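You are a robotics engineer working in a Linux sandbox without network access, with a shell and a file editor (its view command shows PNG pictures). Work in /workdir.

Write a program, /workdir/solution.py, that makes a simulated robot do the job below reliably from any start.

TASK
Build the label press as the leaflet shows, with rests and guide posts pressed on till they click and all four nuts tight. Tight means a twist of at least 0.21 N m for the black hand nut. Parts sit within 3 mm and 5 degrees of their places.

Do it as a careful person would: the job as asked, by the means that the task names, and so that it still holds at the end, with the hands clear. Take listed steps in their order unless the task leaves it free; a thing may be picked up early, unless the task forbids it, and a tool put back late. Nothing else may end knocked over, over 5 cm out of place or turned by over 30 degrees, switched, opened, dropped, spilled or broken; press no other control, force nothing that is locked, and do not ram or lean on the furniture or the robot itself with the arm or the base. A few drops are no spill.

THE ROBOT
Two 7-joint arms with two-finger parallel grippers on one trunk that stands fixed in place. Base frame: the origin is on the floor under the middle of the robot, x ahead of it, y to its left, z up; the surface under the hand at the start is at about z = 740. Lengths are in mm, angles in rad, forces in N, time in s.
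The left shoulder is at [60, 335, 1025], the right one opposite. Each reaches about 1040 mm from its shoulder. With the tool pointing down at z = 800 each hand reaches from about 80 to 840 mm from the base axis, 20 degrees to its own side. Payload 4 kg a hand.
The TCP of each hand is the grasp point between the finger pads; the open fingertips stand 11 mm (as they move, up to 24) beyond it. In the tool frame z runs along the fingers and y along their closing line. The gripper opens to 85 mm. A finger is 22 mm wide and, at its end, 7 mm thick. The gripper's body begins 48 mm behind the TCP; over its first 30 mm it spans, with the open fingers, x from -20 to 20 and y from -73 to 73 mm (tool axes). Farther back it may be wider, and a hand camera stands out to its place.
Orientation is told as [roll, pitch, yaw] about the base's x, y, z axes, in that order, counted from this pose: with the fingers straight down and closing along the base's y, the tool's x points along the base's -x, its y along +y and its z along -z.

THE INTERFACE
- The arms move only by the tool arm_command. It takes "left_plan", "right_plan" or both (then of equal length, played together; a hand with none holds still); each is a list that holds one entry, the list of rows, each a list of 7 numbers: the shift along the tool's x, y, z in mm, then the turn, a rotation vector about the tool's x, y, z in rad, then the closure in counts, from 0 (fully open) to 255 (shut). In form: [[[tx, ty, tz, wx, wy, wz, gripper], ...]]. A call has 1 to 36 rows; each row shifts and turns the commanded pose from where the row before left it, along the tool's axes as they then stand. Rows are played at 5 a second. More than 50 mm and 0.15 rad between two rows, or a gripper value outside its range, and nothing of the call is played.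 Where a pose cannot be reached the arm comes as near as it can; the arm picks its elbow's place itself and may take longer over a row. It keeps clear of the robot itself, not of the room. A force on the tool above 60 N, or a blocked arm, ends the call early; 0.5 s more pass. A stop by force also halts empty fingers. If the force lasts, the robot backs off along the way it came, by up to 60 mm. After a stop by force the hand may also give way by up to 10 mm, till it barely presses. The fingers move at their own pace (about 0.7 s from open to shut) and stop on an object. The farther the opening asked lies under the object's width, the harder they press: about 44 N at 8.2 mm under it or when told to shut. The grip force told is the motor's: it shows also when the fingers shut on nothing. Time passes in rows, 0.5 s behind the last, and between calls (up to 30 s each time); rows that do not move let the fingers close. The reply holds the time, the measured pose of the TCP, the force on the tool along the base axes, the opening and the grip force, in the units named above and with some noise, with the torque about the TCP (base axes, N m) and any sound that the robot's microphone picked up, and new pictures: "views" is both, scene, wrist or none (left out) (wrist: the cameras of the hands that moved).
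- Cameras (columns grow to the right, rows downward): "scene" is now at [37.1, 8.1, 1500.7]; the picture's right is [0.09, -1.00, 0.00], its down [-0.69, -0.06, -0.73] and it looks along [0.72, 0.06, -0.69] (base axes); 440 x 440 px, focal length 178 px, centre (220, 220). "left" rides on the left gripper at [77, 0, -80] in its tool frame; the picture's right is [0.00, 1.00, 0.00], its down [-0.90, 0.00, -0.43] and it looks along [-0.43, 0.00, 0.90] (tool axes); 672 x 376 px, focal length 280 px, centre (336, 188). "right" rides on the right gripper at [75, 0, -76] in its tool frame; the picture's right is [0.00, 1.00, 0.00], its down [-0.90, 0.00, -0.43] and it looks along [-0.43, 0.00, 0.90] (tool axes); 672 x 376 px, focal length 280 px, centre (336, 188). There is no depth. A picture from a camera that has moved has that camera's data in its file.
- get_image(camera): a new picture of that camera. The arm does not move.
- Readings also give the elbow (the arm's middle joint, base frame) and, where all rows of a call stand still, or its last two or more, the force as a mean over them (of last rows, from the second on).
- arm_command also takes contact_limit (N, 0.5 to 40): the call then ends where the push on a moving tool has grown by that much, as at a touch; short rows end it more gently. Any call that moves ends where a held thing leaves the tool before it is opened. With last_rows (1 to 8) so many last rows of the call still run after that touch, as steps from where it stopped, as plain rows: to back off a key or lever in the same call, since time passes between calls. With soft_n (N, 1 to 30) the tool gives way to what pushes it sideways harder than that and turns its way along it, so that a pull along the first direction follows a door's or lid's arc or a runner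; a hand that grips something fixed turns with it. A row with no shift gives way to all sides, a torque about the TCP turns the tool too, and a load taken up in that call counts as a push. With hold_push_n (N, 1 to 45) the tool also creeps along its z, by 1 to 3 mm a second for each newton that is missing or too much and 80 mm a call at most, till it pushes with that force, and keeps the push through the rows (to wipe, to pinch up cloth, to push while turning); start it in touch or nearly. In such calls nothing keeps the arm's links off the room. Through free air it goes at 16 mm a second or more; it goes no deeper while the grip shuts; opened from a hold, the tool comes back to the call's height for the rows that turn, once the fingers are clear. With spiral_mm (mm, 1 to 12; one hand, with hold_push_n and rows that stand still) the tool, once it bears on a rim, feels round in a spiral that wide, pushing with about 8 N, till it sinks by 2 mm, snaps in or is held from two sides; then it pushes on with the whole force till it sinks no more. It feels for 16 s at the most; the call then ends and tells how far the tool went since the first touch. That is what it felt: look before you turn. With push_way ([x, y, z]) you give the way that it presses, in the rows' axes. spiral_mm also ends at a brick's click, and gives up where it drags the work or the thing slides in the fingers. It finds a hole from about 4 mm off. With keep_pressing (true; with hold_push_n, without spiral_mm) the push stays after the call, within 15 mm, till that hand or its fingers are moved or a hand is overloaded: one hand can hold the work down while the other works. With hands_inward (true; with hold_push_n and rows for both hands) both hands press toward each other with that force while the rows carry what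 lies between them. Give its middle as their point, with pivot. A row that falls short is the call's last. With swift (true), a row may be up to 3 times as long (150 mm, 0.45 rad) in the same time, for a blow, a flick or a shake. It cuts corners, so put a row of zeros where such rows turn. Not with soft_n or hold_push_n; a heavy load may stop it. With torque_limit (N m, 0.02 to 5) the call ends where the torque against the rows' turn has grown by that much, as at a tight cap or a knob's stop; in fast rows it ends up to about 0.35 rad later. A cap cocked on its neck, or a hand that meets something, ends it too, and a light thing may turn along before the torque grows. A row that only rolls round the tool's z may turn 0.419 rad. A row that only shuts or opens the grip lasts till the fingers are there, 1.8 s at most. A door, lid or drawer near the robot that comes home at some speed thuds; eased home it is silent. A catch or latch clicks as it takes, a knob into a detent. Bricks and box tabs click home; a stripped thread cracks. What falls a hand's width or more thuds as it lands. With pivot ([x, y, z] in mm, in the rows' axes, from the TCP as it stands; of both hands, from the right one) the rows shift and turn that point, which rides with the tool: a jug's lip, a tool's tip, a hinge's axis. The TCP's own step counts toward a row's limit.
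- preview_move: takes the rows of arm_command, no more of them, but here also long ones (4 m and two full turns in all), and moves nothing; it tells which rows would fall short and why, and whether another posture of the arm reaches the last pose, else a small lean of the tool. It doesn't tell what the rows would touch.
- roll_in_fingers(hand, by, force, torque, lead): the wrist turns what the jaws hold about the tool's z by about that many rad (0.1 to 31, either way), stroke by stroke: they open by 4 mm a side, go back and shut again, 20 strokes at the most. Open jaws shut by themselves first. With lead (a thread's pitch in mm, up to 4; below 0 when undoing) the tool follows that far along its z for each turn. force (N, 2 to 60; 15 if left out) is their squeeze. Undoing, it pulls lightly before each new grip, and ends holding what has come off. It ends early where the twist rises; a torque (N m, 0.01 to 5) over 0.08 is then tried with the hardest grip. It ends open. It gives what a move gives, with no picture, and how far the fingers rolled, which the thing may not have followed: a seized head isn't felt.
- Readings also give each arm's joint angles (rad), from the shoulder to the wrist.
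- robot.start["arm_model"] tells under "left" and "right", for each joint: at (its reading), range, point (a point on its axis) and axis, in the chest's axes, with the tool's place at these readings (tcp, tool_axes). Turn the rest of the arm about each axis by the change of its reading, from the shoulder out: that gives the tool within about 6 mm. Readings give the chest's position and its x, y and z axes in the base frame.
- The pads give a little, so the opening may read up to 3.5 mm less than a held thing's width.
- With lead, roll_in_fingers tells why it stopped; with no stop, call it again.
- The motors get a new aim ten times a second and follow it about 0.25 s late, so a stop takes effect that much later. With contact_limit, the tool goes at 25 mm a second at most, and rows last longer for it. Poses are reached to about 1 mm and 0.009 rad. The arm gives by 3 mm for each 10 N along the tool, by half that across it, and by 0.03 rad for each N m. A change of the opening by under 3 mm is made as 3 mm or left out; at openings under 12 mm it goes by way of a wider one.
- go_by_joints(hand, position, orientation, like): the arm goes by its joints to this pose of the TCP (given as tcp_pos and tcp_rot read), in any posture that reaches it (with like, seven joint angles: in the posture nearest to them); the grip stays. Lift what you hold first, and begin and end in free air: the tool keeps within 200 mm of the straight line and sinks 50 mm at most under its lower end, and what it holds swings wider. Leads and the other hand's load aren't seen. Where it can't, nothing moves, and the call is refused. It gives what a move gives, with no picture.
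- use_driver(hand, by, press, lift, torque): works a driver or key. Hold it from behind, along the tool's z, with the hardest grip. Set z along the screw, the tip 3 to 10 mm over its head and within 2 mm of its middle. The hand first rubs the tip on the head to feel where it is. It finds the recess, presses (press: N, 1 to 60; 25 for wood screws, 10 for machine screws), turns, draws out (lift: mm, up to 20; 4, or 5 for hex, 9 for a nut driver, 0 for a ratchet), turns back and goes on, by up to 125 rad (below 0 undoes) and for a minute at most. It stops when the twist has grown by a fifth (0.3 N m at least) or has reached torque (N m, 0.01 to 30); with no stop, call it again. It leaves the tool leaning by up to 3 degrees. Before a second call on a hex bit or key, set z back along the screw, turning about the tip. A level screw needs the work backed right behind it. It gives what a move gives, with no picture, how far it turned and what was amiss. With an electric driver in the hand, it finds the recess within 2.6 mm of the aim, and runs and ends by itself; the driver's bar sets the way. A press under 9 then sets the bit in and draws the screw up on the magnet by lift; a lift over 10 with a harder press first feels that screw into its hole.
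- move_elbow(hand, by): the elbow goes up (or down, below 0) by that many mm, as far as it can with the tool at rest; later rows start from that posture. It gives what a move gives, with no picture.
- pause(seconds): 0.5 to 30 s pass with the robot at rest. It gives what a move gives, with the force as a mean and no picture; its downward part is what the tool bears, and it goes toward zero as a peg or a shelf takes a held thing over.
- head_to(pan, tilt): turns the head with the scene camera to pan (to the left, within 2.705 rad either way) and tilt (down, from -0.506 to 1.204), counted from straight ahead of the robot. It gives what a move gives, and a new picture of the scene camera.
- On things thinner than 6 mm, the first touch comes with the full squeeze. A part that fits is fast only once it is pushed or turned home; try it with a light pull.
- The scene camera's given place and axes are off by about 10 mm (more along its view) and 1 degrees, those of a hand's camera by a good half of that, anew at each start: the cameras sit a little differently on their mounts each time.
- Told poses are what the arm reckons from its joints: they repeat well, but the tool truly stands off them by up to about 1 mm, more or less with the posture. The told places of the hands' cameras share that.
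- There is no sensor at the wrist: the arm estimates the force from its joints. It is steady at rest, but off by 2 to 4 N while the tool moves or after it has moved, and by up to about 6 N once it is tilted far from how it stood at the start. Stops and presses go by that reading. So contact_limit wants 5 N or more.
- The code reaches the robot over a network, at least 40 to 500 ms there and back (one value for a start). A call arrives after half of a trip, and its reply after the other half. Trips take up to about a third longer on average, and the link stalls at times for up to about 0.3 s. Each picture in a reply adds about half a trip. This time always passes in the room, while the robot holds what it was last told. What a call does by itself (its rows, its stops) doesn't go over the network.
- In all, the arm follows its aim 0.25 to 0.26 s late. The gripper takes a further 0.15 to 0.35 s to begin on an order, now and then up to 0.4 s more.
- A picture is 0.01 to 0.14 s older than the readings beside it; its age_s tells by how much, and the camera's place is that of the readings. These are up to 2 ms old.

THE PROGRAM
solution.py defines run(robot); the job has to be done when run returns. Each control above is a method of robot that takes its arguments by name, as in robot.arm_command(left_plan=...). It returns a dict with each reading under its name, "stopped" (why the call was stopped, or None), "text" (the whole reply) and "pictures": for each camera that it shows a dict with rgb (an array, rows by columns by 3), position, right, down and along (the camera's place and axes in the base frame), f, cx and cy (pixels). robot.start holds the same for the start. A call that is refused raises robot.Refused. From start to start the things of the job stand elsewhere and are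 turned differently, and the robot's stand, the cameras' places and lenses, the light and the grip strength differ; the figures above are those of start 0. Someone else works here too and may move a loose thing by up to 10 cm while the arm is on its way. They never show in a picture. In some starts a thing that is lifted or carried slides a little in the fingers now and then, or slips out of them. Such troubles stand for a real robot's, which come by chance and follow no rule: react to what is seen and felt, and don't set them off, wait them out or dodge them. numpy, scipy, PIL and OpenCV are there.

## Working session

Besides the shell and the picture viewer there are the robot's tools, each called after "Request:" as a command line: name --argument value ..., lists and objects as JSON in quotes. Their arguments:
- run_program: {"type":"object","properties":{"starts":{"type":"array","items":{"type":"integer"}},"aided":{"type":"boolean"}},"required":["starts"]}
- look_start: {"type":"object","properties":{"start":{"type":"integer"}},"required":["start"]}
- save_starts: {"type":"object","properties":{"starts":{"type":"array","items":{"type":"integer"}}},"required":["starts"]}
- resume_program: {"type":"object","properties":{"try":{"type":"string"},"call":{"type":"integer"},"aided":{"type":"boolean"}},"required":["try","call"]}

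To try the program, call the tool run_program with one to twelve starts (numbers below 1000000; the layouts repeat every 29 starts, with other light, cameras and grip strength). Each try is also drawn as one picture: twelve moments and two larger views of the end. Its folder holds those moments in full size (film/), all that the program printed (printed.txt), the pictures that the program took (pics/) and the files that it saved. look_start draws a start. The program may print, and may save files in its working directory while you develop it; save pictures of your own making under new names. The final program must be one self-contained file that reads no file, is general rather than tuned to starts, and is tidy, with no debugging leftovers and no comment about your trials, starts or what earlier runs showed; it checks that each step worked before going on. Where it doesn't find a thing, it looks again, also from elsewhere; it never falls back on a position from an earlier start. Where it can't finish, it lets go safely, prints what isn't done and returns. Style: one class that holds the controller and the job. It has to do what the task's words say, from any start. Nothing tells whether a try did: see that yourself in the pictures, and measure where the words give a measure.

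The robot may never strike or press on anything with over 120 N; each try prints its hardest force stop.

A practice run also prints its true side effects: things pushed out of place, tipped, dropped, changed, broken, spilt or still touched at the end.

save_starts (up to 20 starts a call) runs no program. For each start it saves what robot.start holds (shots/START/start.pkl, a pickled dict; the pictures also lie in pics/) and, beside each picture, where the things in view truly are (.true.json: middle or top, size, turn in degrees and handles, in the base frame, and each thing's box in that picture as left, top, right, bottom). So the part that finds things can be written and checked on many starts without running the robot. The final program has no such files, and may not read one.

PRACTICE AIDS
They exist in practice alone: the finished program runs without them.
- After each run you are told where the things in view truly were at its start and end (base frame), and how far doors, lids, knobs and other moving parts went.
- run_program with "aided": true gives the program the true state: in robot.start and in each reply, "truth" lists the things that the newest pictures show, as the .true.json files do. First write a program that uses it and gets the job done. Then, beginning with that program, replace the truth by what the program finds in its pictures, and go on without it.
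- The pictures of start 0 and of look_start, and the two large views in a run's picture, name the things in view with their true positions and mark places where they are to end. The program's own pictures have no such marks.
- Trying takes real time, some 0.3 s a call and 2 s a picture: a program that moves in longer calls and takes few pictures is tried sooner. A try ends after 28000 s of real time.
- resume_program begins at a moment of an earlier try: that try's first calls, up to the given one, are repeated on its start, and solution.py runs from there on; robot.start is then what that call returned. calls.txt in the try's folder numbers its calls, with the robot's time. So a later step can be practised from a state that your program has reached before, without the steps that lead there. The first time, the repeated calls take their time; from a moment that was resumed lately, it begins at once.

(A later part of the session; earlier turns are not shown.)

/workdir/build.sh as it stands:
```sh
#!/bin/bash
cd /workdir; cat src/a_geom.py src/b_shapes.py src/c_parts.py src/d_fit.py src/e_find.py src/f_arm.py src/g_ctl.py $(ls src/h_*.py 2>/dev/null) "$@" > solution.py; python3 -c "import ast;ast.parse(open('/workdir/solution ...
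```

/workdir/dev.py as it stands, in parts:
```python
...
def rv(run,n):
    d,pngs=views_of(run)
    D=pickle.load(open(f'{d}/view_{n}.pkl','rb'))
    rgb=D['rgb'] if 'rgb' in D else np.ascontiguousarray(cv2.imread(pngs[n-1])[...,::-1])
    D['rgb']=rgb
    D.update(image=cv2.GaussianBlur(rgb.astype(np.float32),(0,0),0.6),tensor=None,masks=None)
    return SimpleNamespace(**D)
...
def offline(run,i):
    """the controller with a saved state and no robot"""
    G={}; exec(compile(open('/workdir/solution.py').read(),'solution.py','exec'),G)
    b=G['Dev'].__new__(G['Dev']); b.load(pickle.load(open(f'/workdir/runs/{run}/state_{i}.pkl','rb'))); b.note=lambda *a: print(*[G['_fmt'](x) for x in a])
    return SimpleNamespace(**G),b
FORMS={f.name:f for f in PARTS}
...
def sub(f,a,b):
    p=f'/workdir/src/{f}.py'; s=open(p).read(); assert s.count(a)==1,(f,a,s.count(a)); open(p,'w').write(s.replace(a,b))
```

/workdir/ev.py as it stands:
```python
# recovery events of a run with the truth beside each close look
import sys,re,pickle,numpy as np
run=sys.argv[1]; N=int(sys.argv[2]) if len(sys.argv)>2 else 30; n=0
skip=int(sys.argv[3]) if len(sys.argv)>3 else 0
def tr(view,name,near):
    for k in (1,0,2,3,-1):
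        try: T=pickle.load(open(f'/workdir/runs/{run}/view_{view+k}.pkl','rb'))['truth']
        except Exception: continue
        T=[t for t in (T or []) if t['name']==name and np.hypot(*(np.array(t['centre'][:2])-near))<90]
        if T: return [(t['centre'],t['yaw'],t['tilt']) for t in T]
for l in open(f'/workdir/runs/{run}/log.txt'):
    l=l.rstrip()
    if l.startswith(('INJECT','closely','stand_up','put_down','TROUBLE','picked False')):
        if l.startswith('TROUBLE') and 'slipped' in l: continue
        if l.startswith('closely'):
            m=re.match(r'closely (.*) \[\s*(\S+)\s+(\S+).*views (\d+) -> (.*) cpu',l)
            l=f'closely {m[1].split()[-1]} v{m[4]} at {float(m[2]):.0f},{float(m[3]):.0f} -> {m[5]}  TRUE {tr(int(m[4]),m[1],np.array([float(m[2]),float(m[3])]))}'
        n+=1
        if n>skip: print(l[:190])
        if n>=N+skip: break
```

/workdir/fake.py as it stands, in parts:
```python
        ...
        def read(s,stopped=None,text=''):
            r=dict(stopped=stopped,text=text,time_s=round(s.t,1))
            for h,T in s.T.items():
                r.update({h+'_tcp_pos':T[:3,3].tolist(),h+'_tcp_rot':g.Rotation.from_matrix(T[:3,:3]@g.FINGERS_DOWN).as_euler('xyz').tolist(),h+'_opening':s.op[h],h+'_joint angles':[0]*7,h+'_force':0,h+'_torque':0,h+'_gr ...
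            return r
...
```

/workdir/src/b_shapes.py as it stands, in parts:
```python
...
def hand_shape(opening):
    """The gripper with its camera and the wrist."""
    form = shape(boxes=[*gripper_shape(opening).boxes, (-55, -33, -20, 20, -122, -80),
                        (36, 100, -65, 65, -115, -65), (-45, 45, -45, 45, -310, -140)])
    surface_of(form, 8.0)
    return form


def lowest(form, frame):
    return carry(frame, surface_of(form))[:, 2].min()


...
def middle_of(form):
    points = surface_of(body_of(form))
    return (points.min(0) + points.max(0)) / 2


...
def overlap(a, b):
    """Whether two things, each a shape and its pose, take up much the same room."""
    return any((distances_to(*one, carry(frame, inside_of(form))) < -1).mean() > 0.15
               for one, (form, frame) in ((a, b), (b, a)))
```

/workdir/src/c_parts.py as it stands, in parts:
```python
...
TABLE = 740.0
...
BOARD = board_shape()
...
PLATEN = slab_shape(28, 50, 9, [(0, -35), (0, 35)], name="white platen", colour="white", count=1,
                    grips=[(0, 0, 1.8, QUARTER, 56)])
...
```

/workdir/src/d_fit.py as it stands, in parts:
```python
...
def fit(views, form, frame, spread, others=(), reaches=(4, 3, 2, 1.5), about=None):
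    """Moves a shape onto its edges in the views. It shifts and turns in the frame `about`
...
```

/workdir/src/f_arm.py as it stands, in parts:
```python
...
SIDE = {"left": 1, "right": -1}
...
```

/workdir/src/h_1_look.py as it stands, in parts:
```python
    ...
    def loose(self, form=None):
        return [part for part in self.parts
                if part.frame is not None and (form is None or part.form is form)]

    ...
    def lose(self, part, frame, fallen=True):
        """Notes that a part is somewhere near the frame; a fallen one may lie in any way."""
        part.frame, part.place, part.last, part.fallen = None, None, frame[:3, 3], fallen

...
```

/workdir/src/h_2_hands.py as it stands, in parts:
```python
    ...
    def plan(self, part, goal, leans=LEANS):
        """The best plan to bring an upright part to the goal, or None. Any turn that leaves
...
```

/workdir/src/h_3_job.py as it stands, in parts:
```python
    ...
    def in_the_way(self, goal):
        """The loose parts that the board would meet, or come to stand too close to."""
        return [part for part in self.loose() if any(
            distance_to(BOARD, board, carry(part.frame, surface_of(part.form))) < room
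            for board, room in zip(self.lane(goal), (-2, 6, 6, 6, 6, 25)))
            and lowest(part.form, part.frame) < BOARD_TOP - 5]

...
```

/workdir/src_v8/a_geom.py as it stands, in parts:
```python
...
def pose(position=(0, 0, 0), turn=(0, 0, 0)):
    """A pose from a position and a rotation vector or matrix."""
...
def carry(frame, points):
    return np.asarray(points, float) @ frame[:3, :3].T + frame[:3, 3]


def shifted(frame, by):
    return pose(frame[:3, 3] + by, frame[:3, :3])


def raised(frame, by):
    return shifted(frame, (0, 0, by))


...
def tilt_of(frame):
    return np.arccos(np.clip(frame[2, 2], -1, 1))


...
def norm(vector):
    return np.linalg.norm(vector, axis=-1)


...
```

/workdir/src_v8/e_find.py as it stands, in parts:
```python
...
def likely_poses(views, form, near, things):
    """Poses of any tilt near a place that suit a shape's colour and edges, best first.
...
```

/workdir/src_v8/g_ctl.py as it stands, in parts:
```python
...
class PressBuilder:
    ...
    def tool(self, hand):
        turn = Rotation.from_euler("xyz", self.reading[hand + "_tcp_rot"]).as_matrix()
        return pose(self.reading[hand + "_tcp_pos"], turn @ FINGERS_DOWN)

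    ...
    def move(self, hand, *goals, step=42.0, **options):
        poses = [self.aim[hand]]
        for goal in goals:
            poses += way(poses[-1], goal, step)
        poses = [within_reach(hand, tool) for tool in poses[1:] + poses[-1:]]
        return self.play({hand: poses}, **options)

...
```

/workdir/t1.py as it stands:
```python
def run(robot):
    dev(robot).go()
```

View /workdir/v/a.png

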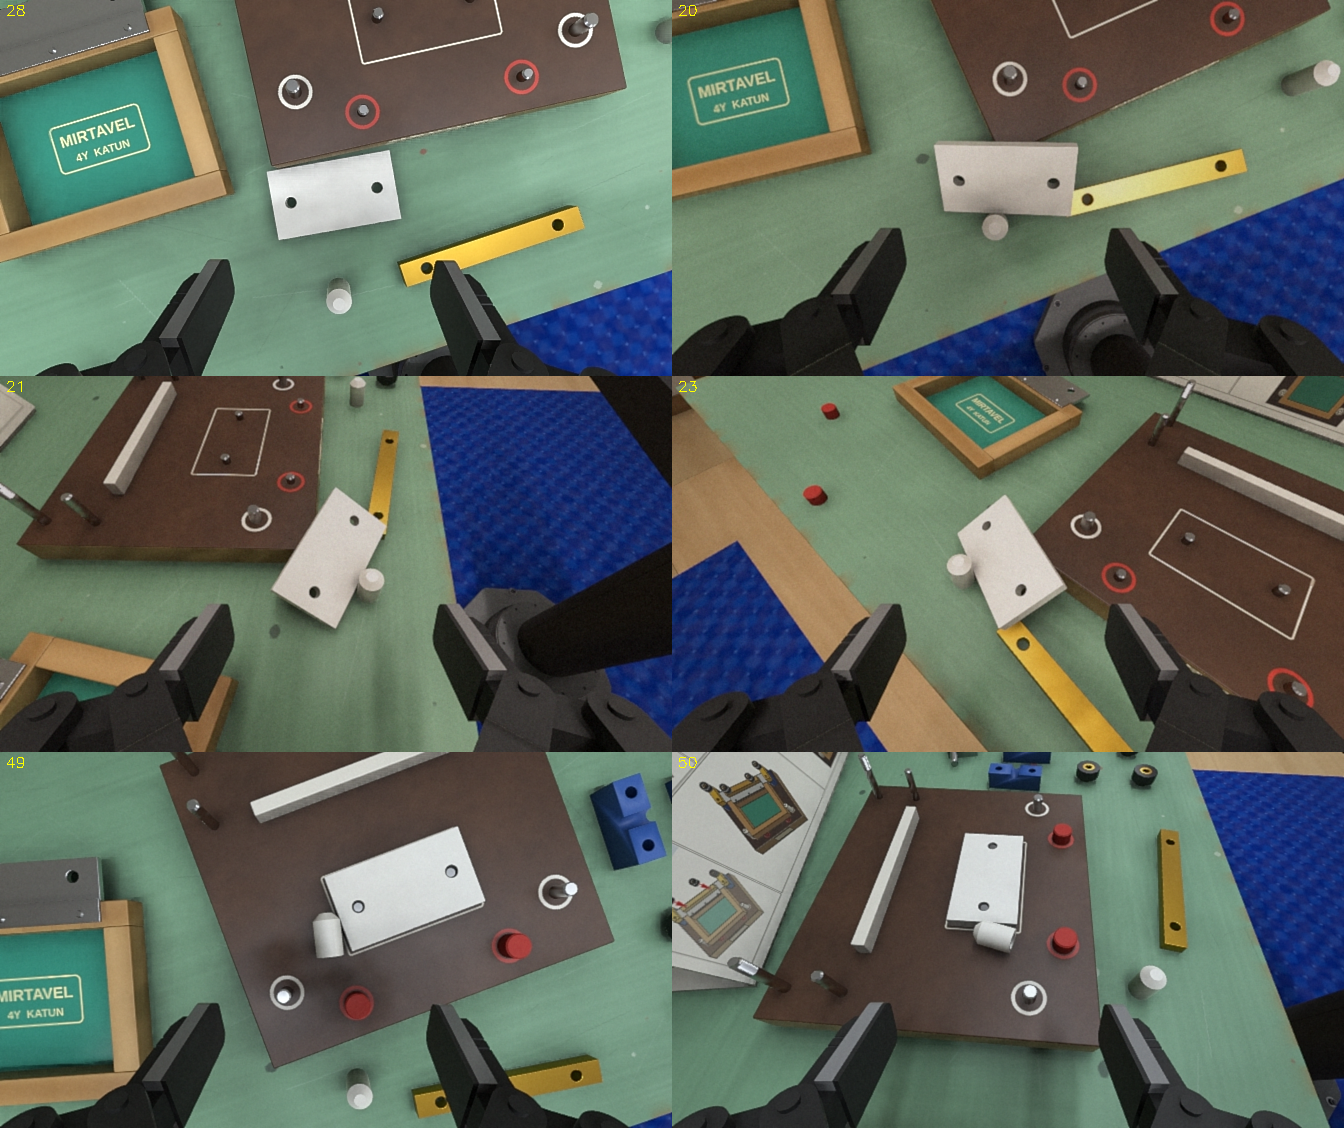

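```bash
cd /workdir && cat > m53.py <<'EOF'
# natural slips: where picked, where lost, where found
import re,glob,sys
for f in sorted(sum((glob.glob(f'runs/{r}*/log.txt') for r in sys.argv[1:]),[])):
    L=open(f).read().split('\n'); pick=None; want=False
    if any(l.startswith('INJECT') for l in L): continue
    for l in L:
        m=re.match(r'pick (.*) <(\S+) (\S+) (\S+) \|',l)
        if m: pick=m
        if l.startswith('TROUBLE') and 'slipped' in l: want=True; p=pick; step=l.split()[2]
        m=re.match(r'find (.*) \[(.*)\]',l)
        if m and want: lost=[round(float(x)) for x in m[2].split()]
        if l.startswith('found') and want:
            print(f.split('/')[1],step,p[1].split()[-1],[round(float(p[i])) for i in (2,3)],'lost',lost,l[6:]); want=False
EOF
python3 m53.py 03[0-6] 02[5-9]; cat > /tmp/y.py <<'EOF'
import sys; sys.path.insert(0,'/workdir')
from dev import *
run='039_start187'
V=[rv(run,n) for n in range(20,24)]
v=V[0]; things=[(BOARD,v.board)]+[(FORMS[n],F) for n,F in v.world]
print([(n,F[:3,3].round()) for n,F in v.world])
P=likely_poses(V,PLATEN,np.array([613,115,750.]),things)
print(len(P))
for p in P[:6]:
    F,share,count=fit(V,PLATEN,p,(5,5,5,.08,.08,.08),things,about=pose(carry(p,middle_of(PLATEN))))
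    print(carry(p,middle_of(PLATEN)),np.degrees(tilt_of(p)).round(),carry(F,middle_of(PLATEN)),np.degrees(tilt_of(F)).round(),share,count,lowest(PLATEN,F),[f.name for f,G in things if overlap((PLATEN,F),(f,G))])
EOF
python3 /tmp/y.py
```

```text
033_start142 14 strip [610, 250] lost [655, 80, 843] <641.1 141.4 773.2 | 26.3 -0.6 -178.0>
033_start142 15 nut [629, -372] lost [664, -140, 836] <656.9 -183.6 740.0 | 0.0 0.0 156.0>
033_start145 12 nut [605, -202] lost [606, 105, 795] <646.0 87.7 781.0 | 180.0 0.0 108.2>
033_start148 6 nut [665, -157] lost [611, -299, 754] <619.7 -297.0 740.0 | 0.0 0.0 142.0>
035_start154 6 strip [546, -22] lost [555, 128, 753] <549.3 65.5 740.4 | 0.1 2.0 177.0>
035_start160 14 strip [585, 250] lost [602, 206, 817] <588.6 243.4 740.3 | -0.0 1.3 169.1>
035_start163 8 bar [820, -304] lost [766, -180, 832] <803.1 -226.4 740.0 | -0.0 0.0 -8.0>
035_start163 8 bar [803, -226] lost [801, -222, 779] <804.2 -227.5 740.0 | -0.0 0.0 -7.6>
035_start163 14 strip [611, 275] lost [626, 214, 815] <612.9 255.9 740.0 | 0.0 0.0 177.6>
035_start163 15 nut [586, -356] lost [607, -283, 778] <589.2 -334.0 740.0 | 0.0 0.0 155.0>
035_start164 9 top [750, -292] lost [728, -136, 837] <796.8 -133.4 740.0 | 0.0 0.0 -156.2>
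035_start164 16 nut [608, -410] lost [625, -273, 758] <651.5 -261.5 740.0 | -0.0 0.0 150.3>
035_start165 5 post [572, 134] lost [622, 62, 776] <618.8 97.3 740.0 | 0.0 -0.0 104.8>
035_start165 8 bar [853, -275] lost [739, -85, 837] <759.7 -123.5 740.6 | -0.1 1.2 -2.4>
036_start166 8 bar [889, -317] lost [820, -211, 782] <840.2 -249.7 740.9 | 0.3 0.9 -18.3>
036_start170 6 strip [584, -9] lost [584, 183, 755] <582.9 115.3 740.0 | 0.0 0.0 -9.6>
036_start171 10 top [720, -404] lost [697, -148, 838] <709.7 -191.2 740.0 | 0.0 0.0 -176.1>
036_start172 4 post [811, -174] lost [802, -162, 809] <724.8 -194.7 749.5 | -90.0 85.1 -76.6>
036_start172 6 block [754, -232] lost [751, -184, 808] <750.9 -212.3 740.0 | -0.0 0.0 6.6>
036_start175 9 top [753, -328] lost [747, -285, 753] <752.4 -320.6 740.0 | 0.0 0.0 -167.4>
036_start175 11 nut [626, -333] lost [691, -174, 833] <675.7 -212.6 740.0 | 0.0 0.0 155.1>
[('printing screen', array([763., 294., 740.])), ('hinge bar', array([ 885., -324.,  740.])), ('brass strip', array([568.,   6., 740.])), ('blue bearing block', array([ 726., -195.,  740.])), ('blue bearing block', array([ 718., -279.,  740.])), ('yellow bearing top', array([ 739., -332.,  740.])), ('yellow bearing top', array([ 760., -393.,  740.])), ('black hand nut', array([ 560., -189.,  740.])), ('black hand nut', array([ 628., -213.,  740.])), ('black hand nut', array([ 563., -333.,  740.])), ('black hand nut', array([ 572., -398.,  740.])), ('white guide post', array([603., 128., 740.])), ('white guide post', array([ 600., -136.,  740.])), ('red rubber rest', array([627., 428., 740.])), ('red rubber rest', array([544., 310., 740.]))]
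40
[613.54 114.84 762.3 ] 29.0 [613.67 114.92 762.39] 29.0 0.9804496578690127 511.5 740.061525354066 ['white guide post']
[613.21 114.65 762.98] 28.0 [613.67 114.92 762.4 ] 29.0 0.9798631476050832 511.5 740.0630181552701 ['white guide post']
[613.75 115.21 761.16] 30.0 [613.67 114.92 762.39] 29.0 0.9792766373411536 511.5 740.0600844479591 ['white guide post']
[613.51 114.67 763.11] 29.0 [613.67 114.92 762.4 ] 29.0 0.9798631476050832 511.5 740.0644698047158 ['white guide post']
[613.59 115.02 762.19] 25.0 [613.67 114.92 762.39] 29.0 0.9804496578690128 511.5 740.0634632117007 ['white guide post']
[614.04 115.16 762.08] 32.0 [613.67 114.92 762.39] 29.0 0.9792766373411536 511.5 740.0556825290564 ['white guide post']
```

```bash
cd /workdir && for f in runs/03*/log.txt; do grep -v '^  ' $f | grep -A1 '^make_room' | grep -v '^--' | paste - - | cut -c1-130 | sed "s|^|$(echo $f | cut -d/ -f2) |"; done; python3 ev.py 039_start191 200 | tail -45; python3 ev.py 039_start197 60 | tail -14; grep -n -B12 -A25 'found no way' runs/039_start185/log.txt | cut -c1-250 | head -70
```

```text
032_start136 make_room red rubber rest	pick hinge bar <853.3 -273.3 739.9 | -0.0 0.0 -6.5> right cost 1.34 w 8 24 hd -7 lean 25
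032_start136 make_room red rubber rest	pick blue bearing block <747.8 -178.4 739.8 | 0.0 0.0 20.4> right cost 6.00 w 22 38 hd 20 lean 25
032_start136 make_room red rubber rest	pick black hand nut <644.4 -170.4 740.0 | 0.0 0.0 0.0> right cost 1.12 w 29.50 45.50 hd 15 lean 25
032_start136 make_room red rubber rest	slide <790.8 20.3 765.5 | 0.0 0.0 2.4> -> <790.8 -24.7 765.5 | 0.0 0.0 2.4>
037_start184 make_room white platen	pick white guide post <564.5 134.0 740.0 | 0.0 -0.0 0.0> left cost 2.46 w 19 35 hd -15 lean 35
037_start184 make_room white platen	pick white guide post <547.9 138.0 740.0 | -0.0 0.0 -0.0> left cost 1.07 w 19 35 hd -15 lean 25
037_start184 make_room white platen	pick brass strip <540.7 23.4 740.0 | -0.0 -0.0 -2.7> left cost 11.99 w 19 35 hd -93 lean 25
037_start184 make_room white platen	slide <759.4 3.4 765.5 | 0.0 0.0 1.3> -> <804.4 3.4 765.5 | 0.0 0.0 1.3>
039_start178 make_room white platen	pick white guide post <620.9 133.2 740.0 | 0.0 -0.0 0.0> left cost 2.63 w 19 35 hd -15 lean 35
039_start178 make_room white platen	TROUBLE step 1 RuntimeError('a white platen lies where it cannot be gripped')
039_start178 make_room white platen	TROUBLE step 1 RuntimeError('a white platen lies where it cannot be gripped')
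039_start193 make_room white guide post	TROUBLE step 4 RuntimeError('a white guide post lies where it cannot be gripped')
039_start193 make_room white guide post	TROUBLE step 4 RuntimeError('a white guide post lies where it cannot be gripped')
stand_up brass strip <628.2 327.4 749.5 | -12.6 90.0 0.0>
put_down brass strip <610.0 325.0 749.5 | -10.0 90.0 0.0> left w 9.30 tool <614.6 325.7 769.6 | -179.9 0.1 -79.9>
closely strip v209 at 633,333 -> <629.2 327.7 749.5 | -175.8 -90.0 0.0>  TRUE [([634.0, 328.0, 749.0], -86.0, 90)]
stand_up brass strip <629.2 327.7 749.5 | -175.8 -90.0 0.0>
put_down brass strip <610.0 325.0 749.5 | -170.0 -90.0 0.0> left w 9.30 tool <614.7 325.1 768.8 | -179.9 0.0 -80.3>
closely strip v215 at 630,325 -> <626.1 327.1 749.5 | -7.1 90.0 0.0>  TRUE [([630.0, 328.0, 749.0], -83.0, 90)]
stand_up brass strip <626.1 327.1 749.5 | -7.1 90.0 0.0>
put_down brass strip <610.0 325.0 749.5 | -10.0 90.0 0.0> left w 9.30 tool <614.5 326.1 769.3 | -179.8 0.0 -80.1>
closely strip v221 at 633,328 -> <628.9 328.1 749.5 | -12.6 90.0 0.0>  TRUE [([633.0, 330.0, 749.0], -77.0, 90)]
stand_up brass strip <628.9 328.1 749.5 | -12.6 90.0 0.0>
put_down brass strip <610.0 325.0 749.5 | -10.0 90.0 0.0> left w 9.30 tool <614.4 325.9 770.7 | -179.7 0.0 -80.0>
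TROUBLE step 14 RuntimeError('a part keeps falling over')
closely strip v228 at 630,333 -> <628.3 329.0 749.5 | -11.9 90.0 0.0>  TRUE [([633.0, 330.0, 749.0], -78.0, 90)]
stand_up brass strip <628.3 329.0 749.5 | -11.9 90.0 0.0>
put_down brass strip <610.0 325.0 749.5 | -10.0 90.0 0.0> left w 9.30 tool <614.6 326.0 769.6 | 180.0 0.0 -80.0>
closely strip v234 at 633,328 -> <627.3 328.4 749.5 | -10.2 90.0 0.0>  TRUE [([632.0, 330.0, 749.0], -80.0, 90)]
stand_up brass strip <627.3 328.4 749.5 | -10.2 90.0 0.0>
put_down brass strip <610.0 325.0 749.5 | -10.0 90.0 0.0> left w 9.30 tool <614.5 325.9 769.5 | -179.9 0.1 -79.8>
closely strip v240 at 628,330 -> <623.9 327.1 749.5 | -10.1 90.0 0.0>  TRUE [([628.0, 328.0, 749.0], -80.0, 90)]
stand_up brass strip <623.9 327.1 749.5 | -10.1 90.0 0.0>
put_down brass strip <610.0 325.0 749.5 | -10.0 90.0 0.0> left w 9.30 tool <614.6 326.3 770.0 | 179.8 0.1 -79.8>
closely strip v246 at 630,328 -> <627.1 328.4 749.5 | -11.2 90.0 0.0>  TRUE [([631.0, 330.0, 749.0], -79.0, 90)]
stand_up brass strip <627.1 328.4 749.5 | -11.2 90.0 0.0>
put_down brass strip <610.0 325.0 749.5 | -10.0 90.0 0.0> left w 9.30 tool <614.6 325.7 769.4 | -179.9 0.0 -79.9>
closely strip v252 at 633,328 -> <627.9 328.3 749.5 | -10.3 90.0 0.0>  TRUE [([632.0, 330.0, 749.0], -80.0, 90)]
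stand_up brass strip <627.9 328.3 749.5 | -10.3 90.0 0.0>
put_down brass strip <610.0 325.0 749.5 | -10.0 90.0 0.0> left w 9.30 tool <614.6 325.6 769.4 | -179.9 0.3 -80.1>
closely strip v258 at 633,325 -> <628.0 327.9 749.5 | -170.2 -90.0 0.0>  TRUE [([632.0, 329.0, 749.0], -80.0, 90)]
stand_up brass strip <628.0 327.9 749.5 | -170.2 -90.0 0.0>
put_down brass strip <610.0 325.0 749.5 | -170.0 -90.0 0.0> left w 9.30 tool <614.6 325.5 770.2 | -179.8 0.0 -79.9>
closely strip v264 at 633,330 -> <628.9 328.2 749.5 | -15.3 90.0 0.0>  TRUE [([633.0, 330.0, 749.0], -75.0, 90)]
stand_up brass strip <628.9 328.2 749.5 | -15.3 90.0 0.0>
put_down brass strip <610.0 325.0 749.5 | -10.0 90.0 0.0> left w 9.30 tool <614.5 326.2 769.1 | -179.9 0.1 -80.3>
closely strip v270 at 633,328 -> <628.5 329.0 749.5 | -166.8 -90.0 0.0>  TRUE [([633.0, 330.0, 749.0], -77.0, 90)]
stand_up brass strip <628.5 329.0 749.5 | -166.8 -90.0 0.0>
put_down brass strip <610.0 325.0 749.5 | -170.0 -90.0 0.0> left w 9.30 tool <614.6 325.8 770.1 | 179.9 0.2 -80.0>
closely strip v276 at 630,328 -> <630.5 328.8 740.3 | 0.1 1.3 -170.2>  TRUE [([630.0, 329.0, 745.0], -80.0, 180)]
INJECT black hand nut row 14 of 24
closely nut v286 at 660,-147 -> <659.3 -136.2 754.6 | -90.0 -54.4 -178.9>  TRUE [([715.0, -112.0, 808.0], -129.0, 0), ([658.0, -144.0, 755.0], 1.0, 90)]
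stand_up black hand nut <659.3 -136.2 754.6 | -90.0 -54.4 -178.9>
put_down black hand nut <610.0 -375.0 740.0 | -0.0 0.0 35.6> right w 29.14 tool <617.5 -374.9 773.0 | 179.9 24.8 0.2>
closely nut v292 at 612,-375 -> <611.3 -375.1 740.0 | -0.0 0.0 44.4>  TRUE [([610.0, -375.0, 748.0], -172.0, 0)]
put_down black hand nut <685.0 200.0 740.0 | 0.0 0.0 30.0> left w 29.50 tool <680.2 201.4 769.7 | 179.9 -25.0 -15.1>
INJECT black hand nut row 15 of 19
closely nut v304 at 639,114 -> <674.7 54.9 812.7 | 0.0 0.0 -122.2>  TRUE [([713.0, 112.0, 808.0], -87.0, 0), ([674.0, 55.0, 821.0], -59.0, 0)]
closely post v69 at 680,-86 -> None  TRUE None
closely post v74 at 764,357 -> None  TRUE None
closely post v78 at 771,231 -> None  TRUE None
TROUBLE step 4 RuntimeError('a white guide post cannot be found')
closely post v91 at 662,114 -> None  TRUE None
closely post v95 at 624,115 -> None  TRUE None
closely post v102 at 789,94 -> None  TRUE None
closely post v106 at 760,226 -> None  TRUE None
closely post v110 at 801,-45 -> None  TRUE None
closely post v115 at 680,-86 -> None  TRUE None
closely post v120 at 754,279 -> None  TRUE None
closely post v124 at 762,357 -> None  TRUE None
closely post v129 at 800,-8 -> None  TRUE None
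TROUBLE step 4 RuntimeError('a white guide post cannot be found')
1004-  #623 1643.9 l 4 [693.8 176.  808.2] hd 90 err [-0.2  0.5 -0.4] [ 0.1 -0.  -0. ] F [-0.3, 1.7, 2.3] T [0.0, 0.09, 0.0] op 43.2/0.1 J [ 0.1  1.   0.2  1.1 -0.7  1.2 -1.3] 
1005-  #624 1646.7 l 11 [694.1 175.3 769.2] hd 90 err [ 0.1 -0.2  0.6] [ 0.1 -0.  -0. ] F [-0.3, 0.4, -1.5] T [0.03, -0.09, -0.01] op 43.2/0.2 J [ 0.1  1.1  0.2  1.1 -0.7  1.1 -1.2] 
1006-  touch 10 left 0.55
1007-  #625 1648.5 l 1 [694.1 175.3 769.5] hd 90 err [ 0.1 -0.2  0.9] [ 0.1 -0.  -0. ] F [-0.5, 0.3, -1.5] T [0.06, -0.12, 0.02] op 29.9/44.9 J [ 0.1  1.1  0.2  1.1 -0.7  1.1 -1.2] 
1008-put_down black hand nut <610.0 375.0 754.6 | 90.0 53.6 90.0> left w 29.15 tool <596.0 375.0 762.5 | -180.0 -65.1 -0.0>
1009-  #626 1655.4 l 29 [595.2 374.  776.3] hd 0 err [-0.8 -1.  -0.2] [-0.1  0.3  0.3] F [-1.2, -1.5, -1.5] T [0.13, -0.32, 0.33] op 29.9/45.0 J [ 0.3  1.3  0.6  2.4  0.1 -1.6 -0.5] 
1010-  #627 view 158 left
1011-  #628 1658.2 l 10 [595.4 374.4 762.4] hd 0 err [-0.6 -0.6  3.9] [-0.1 -0.9  0.2] F [0.8, 0.6, 0.4] T [0.12, -0.21, 0.04] op 29.9/44.7 J [ 0.3  1.3  0.6  2.4  0.1 -1.7 -0.5] stopped in row 10 (left hand): the force on the tool changed by as much
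1012-  touch 8 left 3.90
1013-  #629 1659.6 l 1 [595.4 374.4 762.3] hd 0 err [ 0.   0.  -0.1] [0.  0.2 0.1] F [0.8, 0.6, -0.4] T [0.12, -0.16, 0.05] op 42.3/0.0 J [ 0.3  1.3  0.6  2.4  0.1 -1.7 -0.5] 
1014-  #630 1661.1 l 5 [595.6 374.4 837.3] hd 0 err [ 0.2  0.  -0.1] [-0.   0.1  0.1] F [2.1, 0.9, -0.3] T [0.08, 0.02, -0.35] op 42.3/0.1 J [ 0.3  1.1  0.7  2.5  0.2 -1.5 -0.5] 
1015-  #631 1665.1 l 13 [490.  529.7 980.1] hd 0 err [ 0.  -0.3  0.1] [0.1 0.2 0.4] F [1.7, 1.1, -2.3] T [0.05, -0.05, -0.13] op 42.3/0.0 J [ 0.3  0.4  1.2  1.9  2.2 -0.9 -1.8] 
1016:TROUBLE step 12 Refused('it found no way there; nothing moved')
1017-Traceback (most recent call last):
1018-  File "solution.py", line 1896, in go
1019-    try: step()
1020-         ~~~~^^
1021-  File "solution.py", line 1726, in fit_part
1022-    self.account_for_parts()
1023-    ~~~~~~~~~~~~~~~~~~~~~~^^
1024-  File "solution.py", line 1506, in account_for_parts
1025-    self.stand_up(toppled[0])
1026-    ~~~~~~~~~~~~~^^^^^^^^^^^^
1027-  File "solution.py", line 1874, in stand_up
1028-    self.note('stand_up',part.form.name,part.frame); super().stand_up(part)
1029-                                                     ~~~~~~~~~~~~~~~~^^^^^^
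1030-  File "solution.py", line 1467, in stand_up
1031-    self.settle(plan.hand)
1032-    ~~~~~~~~~~~^^^^^^^^^^^
1033-  File "solution.py", line 1108, in settle
1034-    self.call("go_by_joints", hand=hand, position=goal[:3, 3].tolist(),
1035-    ~~~~~~~~~^^^^^^^^^^^^^^^^^^^^^^^^^^^^^^^^^^^^^^^^^^^^^^^^^^^^^^^^^^
1036-              orientation=angles.tolist(), like=[0, 0.4, 0, 1.8, 0, 0.5, 0])
1037-              ^^^^^^^^^^^^^^^^^^^^^^^^^^^^^^^^^^^^^^^^^^^^^^^^^^^^^^^^^^^^^^
1038-  File "solution.py", line 1941, in call
1039-    return super().call(control,**k)
1040-           ~~~~~~~~~~~~^^^^^^^^^^^^^
1041-  File "solution.py", line 1825, in call
1042-    s=super().call(control,**k); r=self.reading
1043-  File "solution.py", line 1030, in call
1044-    self.reading = getattr(self.robot, control)(**arguments)
1045-                   ~~~~~~~~~~~~~~~~~~~~~~~~~~~~^^^^^^^^^^^^^
1048-           ~~~~~~~~~~~~^^
1051:Refused: it found no way there; nothing moved
1052-
1053-clear_hands
1054-  #633 1668.9 l 16 [574.1  11.7 951.7] hd -20 err [-2.  -0.6  0.1] [ 0.1 -0.3 -0.3] F [-0.9, 0.0, 0.5] T [-0.05, -0.12, 0.06] op 84.7/0.0 J [ 1.3  0.7  1.1  1.6  2.3 -0.8 -2.7] 
1055-  #634 view 159 left
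1056-  board <607.7 1.3 765.3 | 0.1 -0.1 0.4> share 0.88 1051.80
1057-find black hand nut [610.   375.   754.57] fallen True
1058-  #635 1672.0 l 12 [578.9 387.2 941.3] hd -23 err [-0.7 -0.4  0.6] [ 0.1 -0.1 -0.2] F [-1.8, 0.4, 1.3] T [0.15, -0.25, -0.04] op 84.7/0.1 J [ 0.4  0.5  1.   1.8  2.1 -0.9 -1.7] 
1059-  #636 view 160 left
1060-  #637 1674.8 l 10 [587.3 367.2 866.4] hd 3 err [-0.3 -1.   0.3] [-0.1 -0.2 -0.1] F [0.3, -0.1, -0.5] T [0.09, -0.04, 0.16] op 84.7/0.0 J [ 0.6  0.7  1.   2.   1.9 -0.6 -2. ] 
1061-  #638 view 161 left
1062-  #639 1679.5 l 19 [579.3 446.1 848.3] hd -62 err [ 0.2 -0.7  0.3] [-0.1  0.1 -0.4] F [1.6, 1.4, -1.3] T [-0.08, -0.11, -0.37] op 84.7/0.1 J [-0.4  1.   0.5  1.6  1.9 -1.5 -0.6] 
1063-  #640 view 162 left
1064-  #641 1684.4 l 21 [640.1 370.5 869.7] hd 3 err [ 0.4 -1.   0.3] [ 0.1  0.  -0.3] F [-1.5, -0.4, -0.5] T [0.07, -0.16, 0.05] op 84.7/0.1 J [ 0.5  1.1  1.2  1.3  2.2 -1.4 -2.5] 
1065-  #642 view 163 left
1066-  #643 1688.1 l 21 [607.8 318.6 870.5] hd 44 err [18.3 29.2 22.5] [-17.1  11.4 -24.4] F [-0.3, 1.3, -0.8] T [0.2, -0.04, -0.02] op 84.7/0.1 J [ 1.   1.6  2.   1.9  1.6 -1.4 -3.1] left hand out of reach, approached as far as the arm can: row 12 (
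1067-  #644 1691.4 l 13 [489.9 530.2 980.1] hd -0 err [-0.1  0.2  0.1] [ 0.   0.1 -0. ] F [0.9, -0.2, -0.3] T [0.17, 0.05, -0.08] op 84.7/0.0 J [ 0.3  1.   1.9  1.9  1.8 -1.7 -1.5] 
1068-  #645 1703.5 l go_by_joints [490.2 529.8 979.6] hd 0 err [ 0.2 -0.2 -0.4] [-0.1  0.   0.2] F [0.6, -0.5, -0.8] T [0.13, 0.03, -0.1] op 84.7/0.1 J [-0.7  0.2 -0.2  1.9 -0.3  0.6  0.8] 
1069-  #646 1708.0 l 17 [588.3 290.1 847.9] hd 68 err [-1.2  0.7 -0.1] [ 0.2 -0.1 -0.2] F [-0.6, 0.1, -0.8] T [0.11, -0.01, 0.12] op 84.7/0.1 J [ 1.2  1.4  1.3  1.6 -0.4  0.8 -1.3] 
1070-  #647 view 164 left
1071-  #648 1712.7 l 18 [489.5 530.3 980.5] hd -0 err [-0.5  0.3  0.5] [ 0.2 -0.2 -0.1] F [0.0, -2.1, 0.4] T [0.36, -0.18, 0.24] op 84.7/0.0 J [-0.6  0.2  0.   1.9 -0.4  0.7  0.9] 
1072-  #649 1714.0 l go_by_joints [490.2 530.2 979.9] hd -0 err [ 0.2  0.2 -0.1] [ 0.2  0.3 -0.1] F [-1.5, -0.2, 0.2] T [0.23, -0.32, 0.04] op 84.7/0.0 J [-0.7  0.2 -0.1  1.9 -0.3  0.6  0.8] 
1073-closely black hand nut [621.  370.5 750. ] views 161 -> <610.3 369.7 754.5 | 90.0 30.2 90.5> cpu 4.93
```

```bash
cd /workdir && cat mkres.py; cat b2.txt body.txt; grep -n 'INJECT brass' -A40 runs/039_start191/log.txt | grep -v 'File\|~~\|^[0-9]*-    ' | cut -c1-200 | head -60; for f in runs/03*/log.txt; do n=$(grep -c 'put_down .* w 9\.[0-9]* tool\|put_down .* w 9 tool' $f); [ $n -gt 0 ] && echo $f $n; done
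```

```text
# usage: mkres.py RUN STEP [LAST]  -> t_res.py with the state embedded; prints the call to resume from
import sys,base64,pickle
run,i=sys.argv[1],int(sys.argv[2]); last=sys.argv[3] if len(sys.argv)>3 else 99
raw=open(f'/workdir/runs/{run}/state_{i}.pkl','rb').read()
body=open(sys.argv[4]).read() if len(sys.argv)>4 else f'    b.go({i},{last})\n'
open('/workdir/t_res.py','w').write(f"def run(robot):\n    b=dev(robot,{base64.b64encode(raw)!r})\n"+body)
print('resume',run,'call',pickle.loads(raw)['ncall'])
    b.aim={x:b.tool(x) for x in SIDE}; b.ncall=58
    p=min(b.loose(REST),key=lambda p:norm(p.frame[:2,3]-(584,311))); b.lose(p,flat(663,141,791))
    b.go(2,6)
    h='right'; b.aim={x:b.tool(x) for x in SIDE}; b.closure[h]=255; b.closure['left']=0
    def tr():
        T=robot.get_image(camera='scene').get('truth') or []
        return [(t['centre'],t['yaw'],t['tilt']) for t in T if t['name'].split()[-1] in('board',) or ('nut' in t['name'] and abs(t['centre'][1]+52)<20)]
    def rep(tag):
        r=b.reading; b.note('REP',tag,r['time_s'],r[h+'_tcp_pos'],'hd %.0f'%np.degrees(heading_of(b.tool(h))),r[h+'_force'],b.opening(h),(r['stopped'] or '')[:60],r['text'][-32:].replace('\n',' '),tr())
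    rng=np.random.default_rng(1); place=pose((68,-55,39.5)); R=b.tool(h)[:3,:3]; home=np.array([675.3,-53,833.5])
    for p in b.parts:
        if p.form is NUT and p.frame is not None and p.frame[1,3]>-350: part=p
    part.frame=None
    def back(xyz):
        b.aim[h]=b.tool(h); b.closure[h]=closure_for(b.opening(h)); d=heading_of(pose(turn=R))-heading_of(b.aim[h])
        b.play({h:[b.aim[h]@flat(0,0,0,-t) for t in np.linspace(0,d,int(abs(d)/0.35)+2)]}); b.move(h,pose(xyz,R),step=4)
    for k in range(14):
        b.held=None; b.aim[h]=b.tool(h)
        if k%2==0:
            b.set_jaws(h,40); b.move(h,pose((*home[:2],home[2]+7),R),step=4); rep('released')
        s=b.call('roll_in_fingers',hand=h,by=9,lead=1.25,torque=0.42); rep('new' if k%2==0 else 'old')
        if 'limit' in s: break
        back(home+(0,0,6)); b.call('roll_in_fingers',hand=h,by=-12,lead=-1.25); rep('undone')
        b.aim[h]=b.tool(h); b.set_jaws(h,42); back(home+(0,0,7)+R@(rng.uniform(-2.2,2.2),0,0)); b.set_jaws(h,0)
        plan=SimpleNamespace(hand=h,part=part,width=29.5,opening=45,goal_turn=np.eye(4),held=inverse(b.tool(h))@flat(*home[:2],BOARD_TOP+39.5+7))
        b.held=plan; b.move(h,raised(b.aim[h],16),step=4); rep('lifted')
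        tool=b.put_on(plan,place,11.5); home[:2]=(tool@plan.held)[:2,3]; b.note('REP ecc',plan.held[:3,3],'left',b.tool(h)[2,3]-tool[2,3],home)
974:INJECT brass strip row 15 of 29
975-  #620 1799.2 l 18 [663.3 138.8 870.9] hd -62 err [ 0.7 -0.7 -0.1] [ 0.3 -0.4  0.2] F [0.0, 2.1, -0.6] T [-0.36, -0.14, 0.01] op 28.4/0.1 J [-0.1  0.8 -0.5  1.4  0.   0.7  0.9] 
976-TROUBLE step 14 RuntimeError('the brass strip slipped out of the fingers')
977-Traceback (most recent call last):
988-RuntimeError: the brass strip slipped out of the fingers
989-
990-clear_hands
991-  #621 1800.5 l 1 [663.2 138.9 870.9] hd -62 err [-0.1  0.1  0. ] [-0.1 -0.   0.1] F [-0.1, 2.2, -0.8] T [-0.39, -0.14, 0.02] op 38.4/0.1 J [-0.1  0.8 -0.5  1.4  0.   0.7  0.9] 
992-  #622 1802.1 l 5 [663.3 139.4 921.1] hd -62 err [0.  0.6 0.2] [-0.1 -0.   0.1] F [0.4, 2.2, -2.8] T [-0.37, -0.21, -0.21] op 38.4/0.0 J [-0.1  0.8 -0.5  1.4  0.   0.8  0.9] 
993-  #623 1805.6 l 14 [490.3 531.  978.6] hd -0 err [ 0.3  1.  -1.4] [-0.5  0.3 -0. ] F [-0.5, 0.8, -1.8] T [-0.22, -0.37, -0.02] op 38.4/0.1 J [-0.8  0.3 -0.3  1.9 -0.3  0.6  0.8] 
994-  #624 1809.4 l 16 [577.5  10.  952.3] hd -20 err [0.  0.3 1. ] [-0.4  0.3 -0. ] F [0.1, 3.6, -0.8] T [-0.31, -0.2, -0.37] op 84.8/0.1 J [ 0.5  0.5 -0.2  1.6  0.3  0.7 -0.5] 
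995-  #625 view 153 left
996-  board <608.1 -1.0 765.6 | -0.1 0.1 0.6> share 0.90 1071.50
997-find brass strip [665.6  134.97 841.43] fallen True
998-  #626 1811.7 l 7 [ 635.9  148.8 1027.5] hd -23 err [0.6 1.3 0.2] [-0.2  0.2  0. ] F [-0.9, 1.2, -0.3] T [-0.35, -0.46, -0.24] op 84.8/0.0 J [ 0.   0.5 -0.4  1.4  0.2  0.8 -0. ] 
999-  #627 view 154 left
1000-  #628 1814.9 l 10 [633.5 178.  865.8] hd -15 err [ 0.2  0.1 -0. ] [-0.2 -0.1  0.1] F [-0.6, 1.8, -0.9] T [-0.22, -0.29, -0.19] op 84.8/0.1 J [ 0.1  0.6 -0.2  1.7  0.3  0.4 -0.2] 
1001-  #629 view 155 left
1002-  #630 1819.5 l 19 [650.7 255.1 847.1] hd -80 err [ 0.   0.2 -0.9] [-0.3  0.2  0.2] F [-0.8, 3.0, -1.1] T [-0.5, -0.35, 0.11] op 84.8/0.0 J [-0.8  1.5 -1.4  1.3  0.5  0.9  1.3] 
1003-  #631 view 156 left
1004-  #632 1824.6 l 21 [683.6 164.5 869.2] hd -15 err [0.1 0.4 0.1] [-0.4  0.1 -0.1] F [-0.1, 0.6, -1.8] T [-0.11, -0.13, 0.04] op 84.8/0.1 J [ 0.1  1.  -0.5  0.9  0.4  1.3 -0.2] 
1005-  #633 view 157 left
1006-  #634 1829.6 l 21 [609.9 103.1 848.2] hd 50 err [0.3 0.2 0.2] [-0.2 -0.  -0.1] F [0.9, 2.5, -2.7] T [-0.07, -0.09, -0.17] op 84.8/0.1 J [ 1.1  1.1  0.6  1.4  0.6  1.  -2.1] 
1007-  #635 view 158 left
1008-  #636 1835.3 l 18 [490.1 530.6 979.4] hd 0 err [ 0.1  0.6 -0.6] [-0.5  0.   0. ] F [-1.7, 2.5, -2.1] T [-0.3, -0.7, -0.25] op 84.8/0.0 J [-1.3  0.4 -0.9  1.9  0.2  0.6  0.3] 
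1009-  #637 1838.1 l go_by_joints [489.9 530.2 979.8] hd 0 err [-0.1  0.2 -0.2] [0.2 0.1 0. ] F [-0.2, -0.2, -1.0] T [-0.01, -0.25, -0.1] op 84.8/0.1 J [-0.7  0.2 -0.2  1.9 -0.3  0.6  0.8] 
1010-  board <608.0 -2.0 766.5 | -0.2 -0.1 0.6> share 0.79 496.30
1011-closely brass strip [665.58 169.33 750.  ] views 155 -> <666.8 164.2 749.5 | -80.6 90.0 0.0> cpu 5.32
1012-found <666.8 164.2 749.5 | -80.6 90.0 0.0>
1013-stand_up brass strip <666.8 164.2 749.5 | -80.6 90.0 0.0>
1014-  #638 1851.9 l 16 [659.2 169.4 845.8] hd -10 err [ 0.1 -0.7  1.4] [-0.4 -0.1 -0.2] F [-1.7, 2.4, 0.3] T [-0.21, -0.56, -0.03] op 84.8/0.1 J [ 0.3  0.7  0.1  1.7 -0.   0.3 -0.1] 
runs/037_start181/log.txt 1
runs/037_start183/log.txt 1
runs/039_start191/log.txt 20
```

```bash
cd /workdir && cat > /tmp/x.py <<'EOF'
import sys; sys.path.insert(0,'/workdir')
from dev import sub
sub('h_2_hands','''        """Nudges a thin part that has been set down on its edge over onto its face."""
''','''        """Tips a thin part that has been set down on its edge over onto its face: a finger
        strokes it across and upward."""
''')
sub('h_2_hands','''        tool = raised(tool, top - 6 - lowest(hand_shape(round(plan.opening)), tool))
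        away = tool[:3, 1] * np.sign(tool[:2, 1] @ (1, 0.5 * SIDE[hand]))
        self.move(hand, tool, shifted(tool, away * (15 + (top - TABLE) / 2)), contact_limit=15)
''','''        tool = raised(tool, top - 7 - lowest(hand_shape(round(plan.opening)), tool))
        away = tool[:3, 1] * np.sign(tool[:2, 1] @ (1, 0.5 * SIDE[hand]))
        self.move(hand, tool, shifted(tool, away * (15 + (top - TABLE) / 2) + (0, 0, 9)),
                  contact_limit=15)
''')
sub('h_2_hands','''        goals = [shifted(self.board, (x, y, 0)) for x, y in product((0, -45, 45), repeat=2)]
        goals = [goal for goal in goals if 92 < goal[0, 3] - self.edge < 320
                 and not any(other is part for other in self.in_the_way(goal))]
''','''        x, y, z = self.board[:3, 3]
        goals = [pose((np.clip(x + ahead, self.edge + 99, self.edge + 320), y + aside, z),
                      self.board[:3, :3])
                 for aside, ahead in product((0, -45, 45, -90, 90), (0, -45, 45))]
        goals = [goal for goal in goals if all(part is not it for it in self.in_the_way(goal))]
''')
sub('e_find','''        if lowest(form, frame) < TABLE - 5 or any(overlap((form, frame), it) for it in things):
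            share = 0
''','''        if lowest(form, frame) < TABLE - 5 or any(overlap((form, frame), it) for it in things
                                                  if it[0] is form or share < 0.9):
            share = 0
''')
sub('h_1_look','''        if frame is not None:
            part.frame, part.fallen = frame, False
''','''        if frame is not None:
            for other in self.loose():
                if overlap((part.form, frame), (other.form, other.frame)):
                    self.lose(other, other.frame)
            part.frame, part.fallen = frame, False
''')
EOF
python3 /tmp/x.py; ./build.sh devwrap.py t1.py; cat > /tmp/y.py <<'EOF'
import sys; sys.path.insert(0,'/workdir')
from dev import *
import time
g,b=offline('039_start193',4)
b.misses=0; b.chance=np.random.default_rng(0)
p=min(b.loose(g.POST),key=lambda p:norm(p.frame[:2,3]-(623,109)))
print([q.frame[:3,3] for q in b.loose(g.POST)])
v=rv('039_start193',49); print([(n,F[:3,3].round()) for n,F in v.world if 'post' in n])
EOF
python3 /tmp/y.py; grep -n 'pick white guide' runs/039_start193/log.txt; cat shots/0/pics/000_scene.true.json 2>/dev/null | head -c 1500; ls shots/0 shots/0/pics
```

```text
[array([623.19, 108.59, 739.96]), array([ 660.62, -226.84,  739.97])]
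[('white guide post', array([623., 109., 740.]))]
223:pick white guide post <660.6 -226.8 740.0 | -0.0 -0.0 0.0> left cost 1.02 w 19 35 hd -45 lean 25
{"time_s": 0.0, "things": [{"name": "press board", "centre": [798.0, -9.0, 776.0], "size": [270.0, 240.0, 71.0], "yaw": -87.0, "tilt": 0, "foot_top_z": [740.0, 811.0], "box": [209, 206, 259, 243]}, {"name": "white platen", "centre": [570.0, 260.0, 745.0], "size": [100.0, 56.0, 10.0], "yaw": -80.0, "tilt": 0, "foot_top_z": [740.0, 749.0], "box": [168, 250, 189, 262]}, {"name": "hinge bar", "centre": [847.0, -337.0, 759.0], "size": [248.0, 42.0, 37.0], "yaw": -88.0, "tilt": 0, "foot_top_z": [740.0, 777.0], "box": [267, 220, 306, 228]}, {"name": "printing screen", "centre": [776.0, 325.0, 750.0], "size": [190.0, 186.0, 20.0], "yaw": -88.0, "tilt": 0, "foot_top_z": [740.0, 760.0], "box": [159, 214, 194, 239]}, {"name": "brass strip", "centre": [595.0, -4.0, 745.0], "size": [150.0, 19.0, 10.0], "yaw": -66.0, "tilt": 0, "foot_top_z": [740.0, 750.0], "box": [217, 249, 245, 261]}, {"name": "blue bearing block", "centre": [738.0, -208.0, 750.0], "size": [22.0, 66.0, 20.0], "yaw": -88.0, "tilt": 0, "foot_top_z": [740.0, 760.0], "box": [265, 230, 272, 242]}, {"name": "yellow bearing top", "centre": [764.0, -330.0, 747.0], "size": [22.0, 66.0, 14.0], "yaw": -100.0, "tilt": 0, "foot_top_z": [740.0, 754.0], "box": [287, 229, 292, 239]}, {"name": "blue bearing block", "centre": [751.0, -278.0, 750.0], "size": [22.0, 66.0, 20.0], "yaw": -84.0, "tilt": 0, "foot_top_z": [740.0, 760.0]}, {"name": "yellow bearing top", "centre": [715.0, -399.0, 747.0], "size": [22.0, 66.0, 14.0], "yaw": -83.0, "shots/0:
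pics
start.pkl

shots/0/pics:
000_left.json
000_left.png
000_left.true.json
000_right.json
000_right.png
000_right.true.json
000_scene.json
000_scene.png
000_scene.true.json
```

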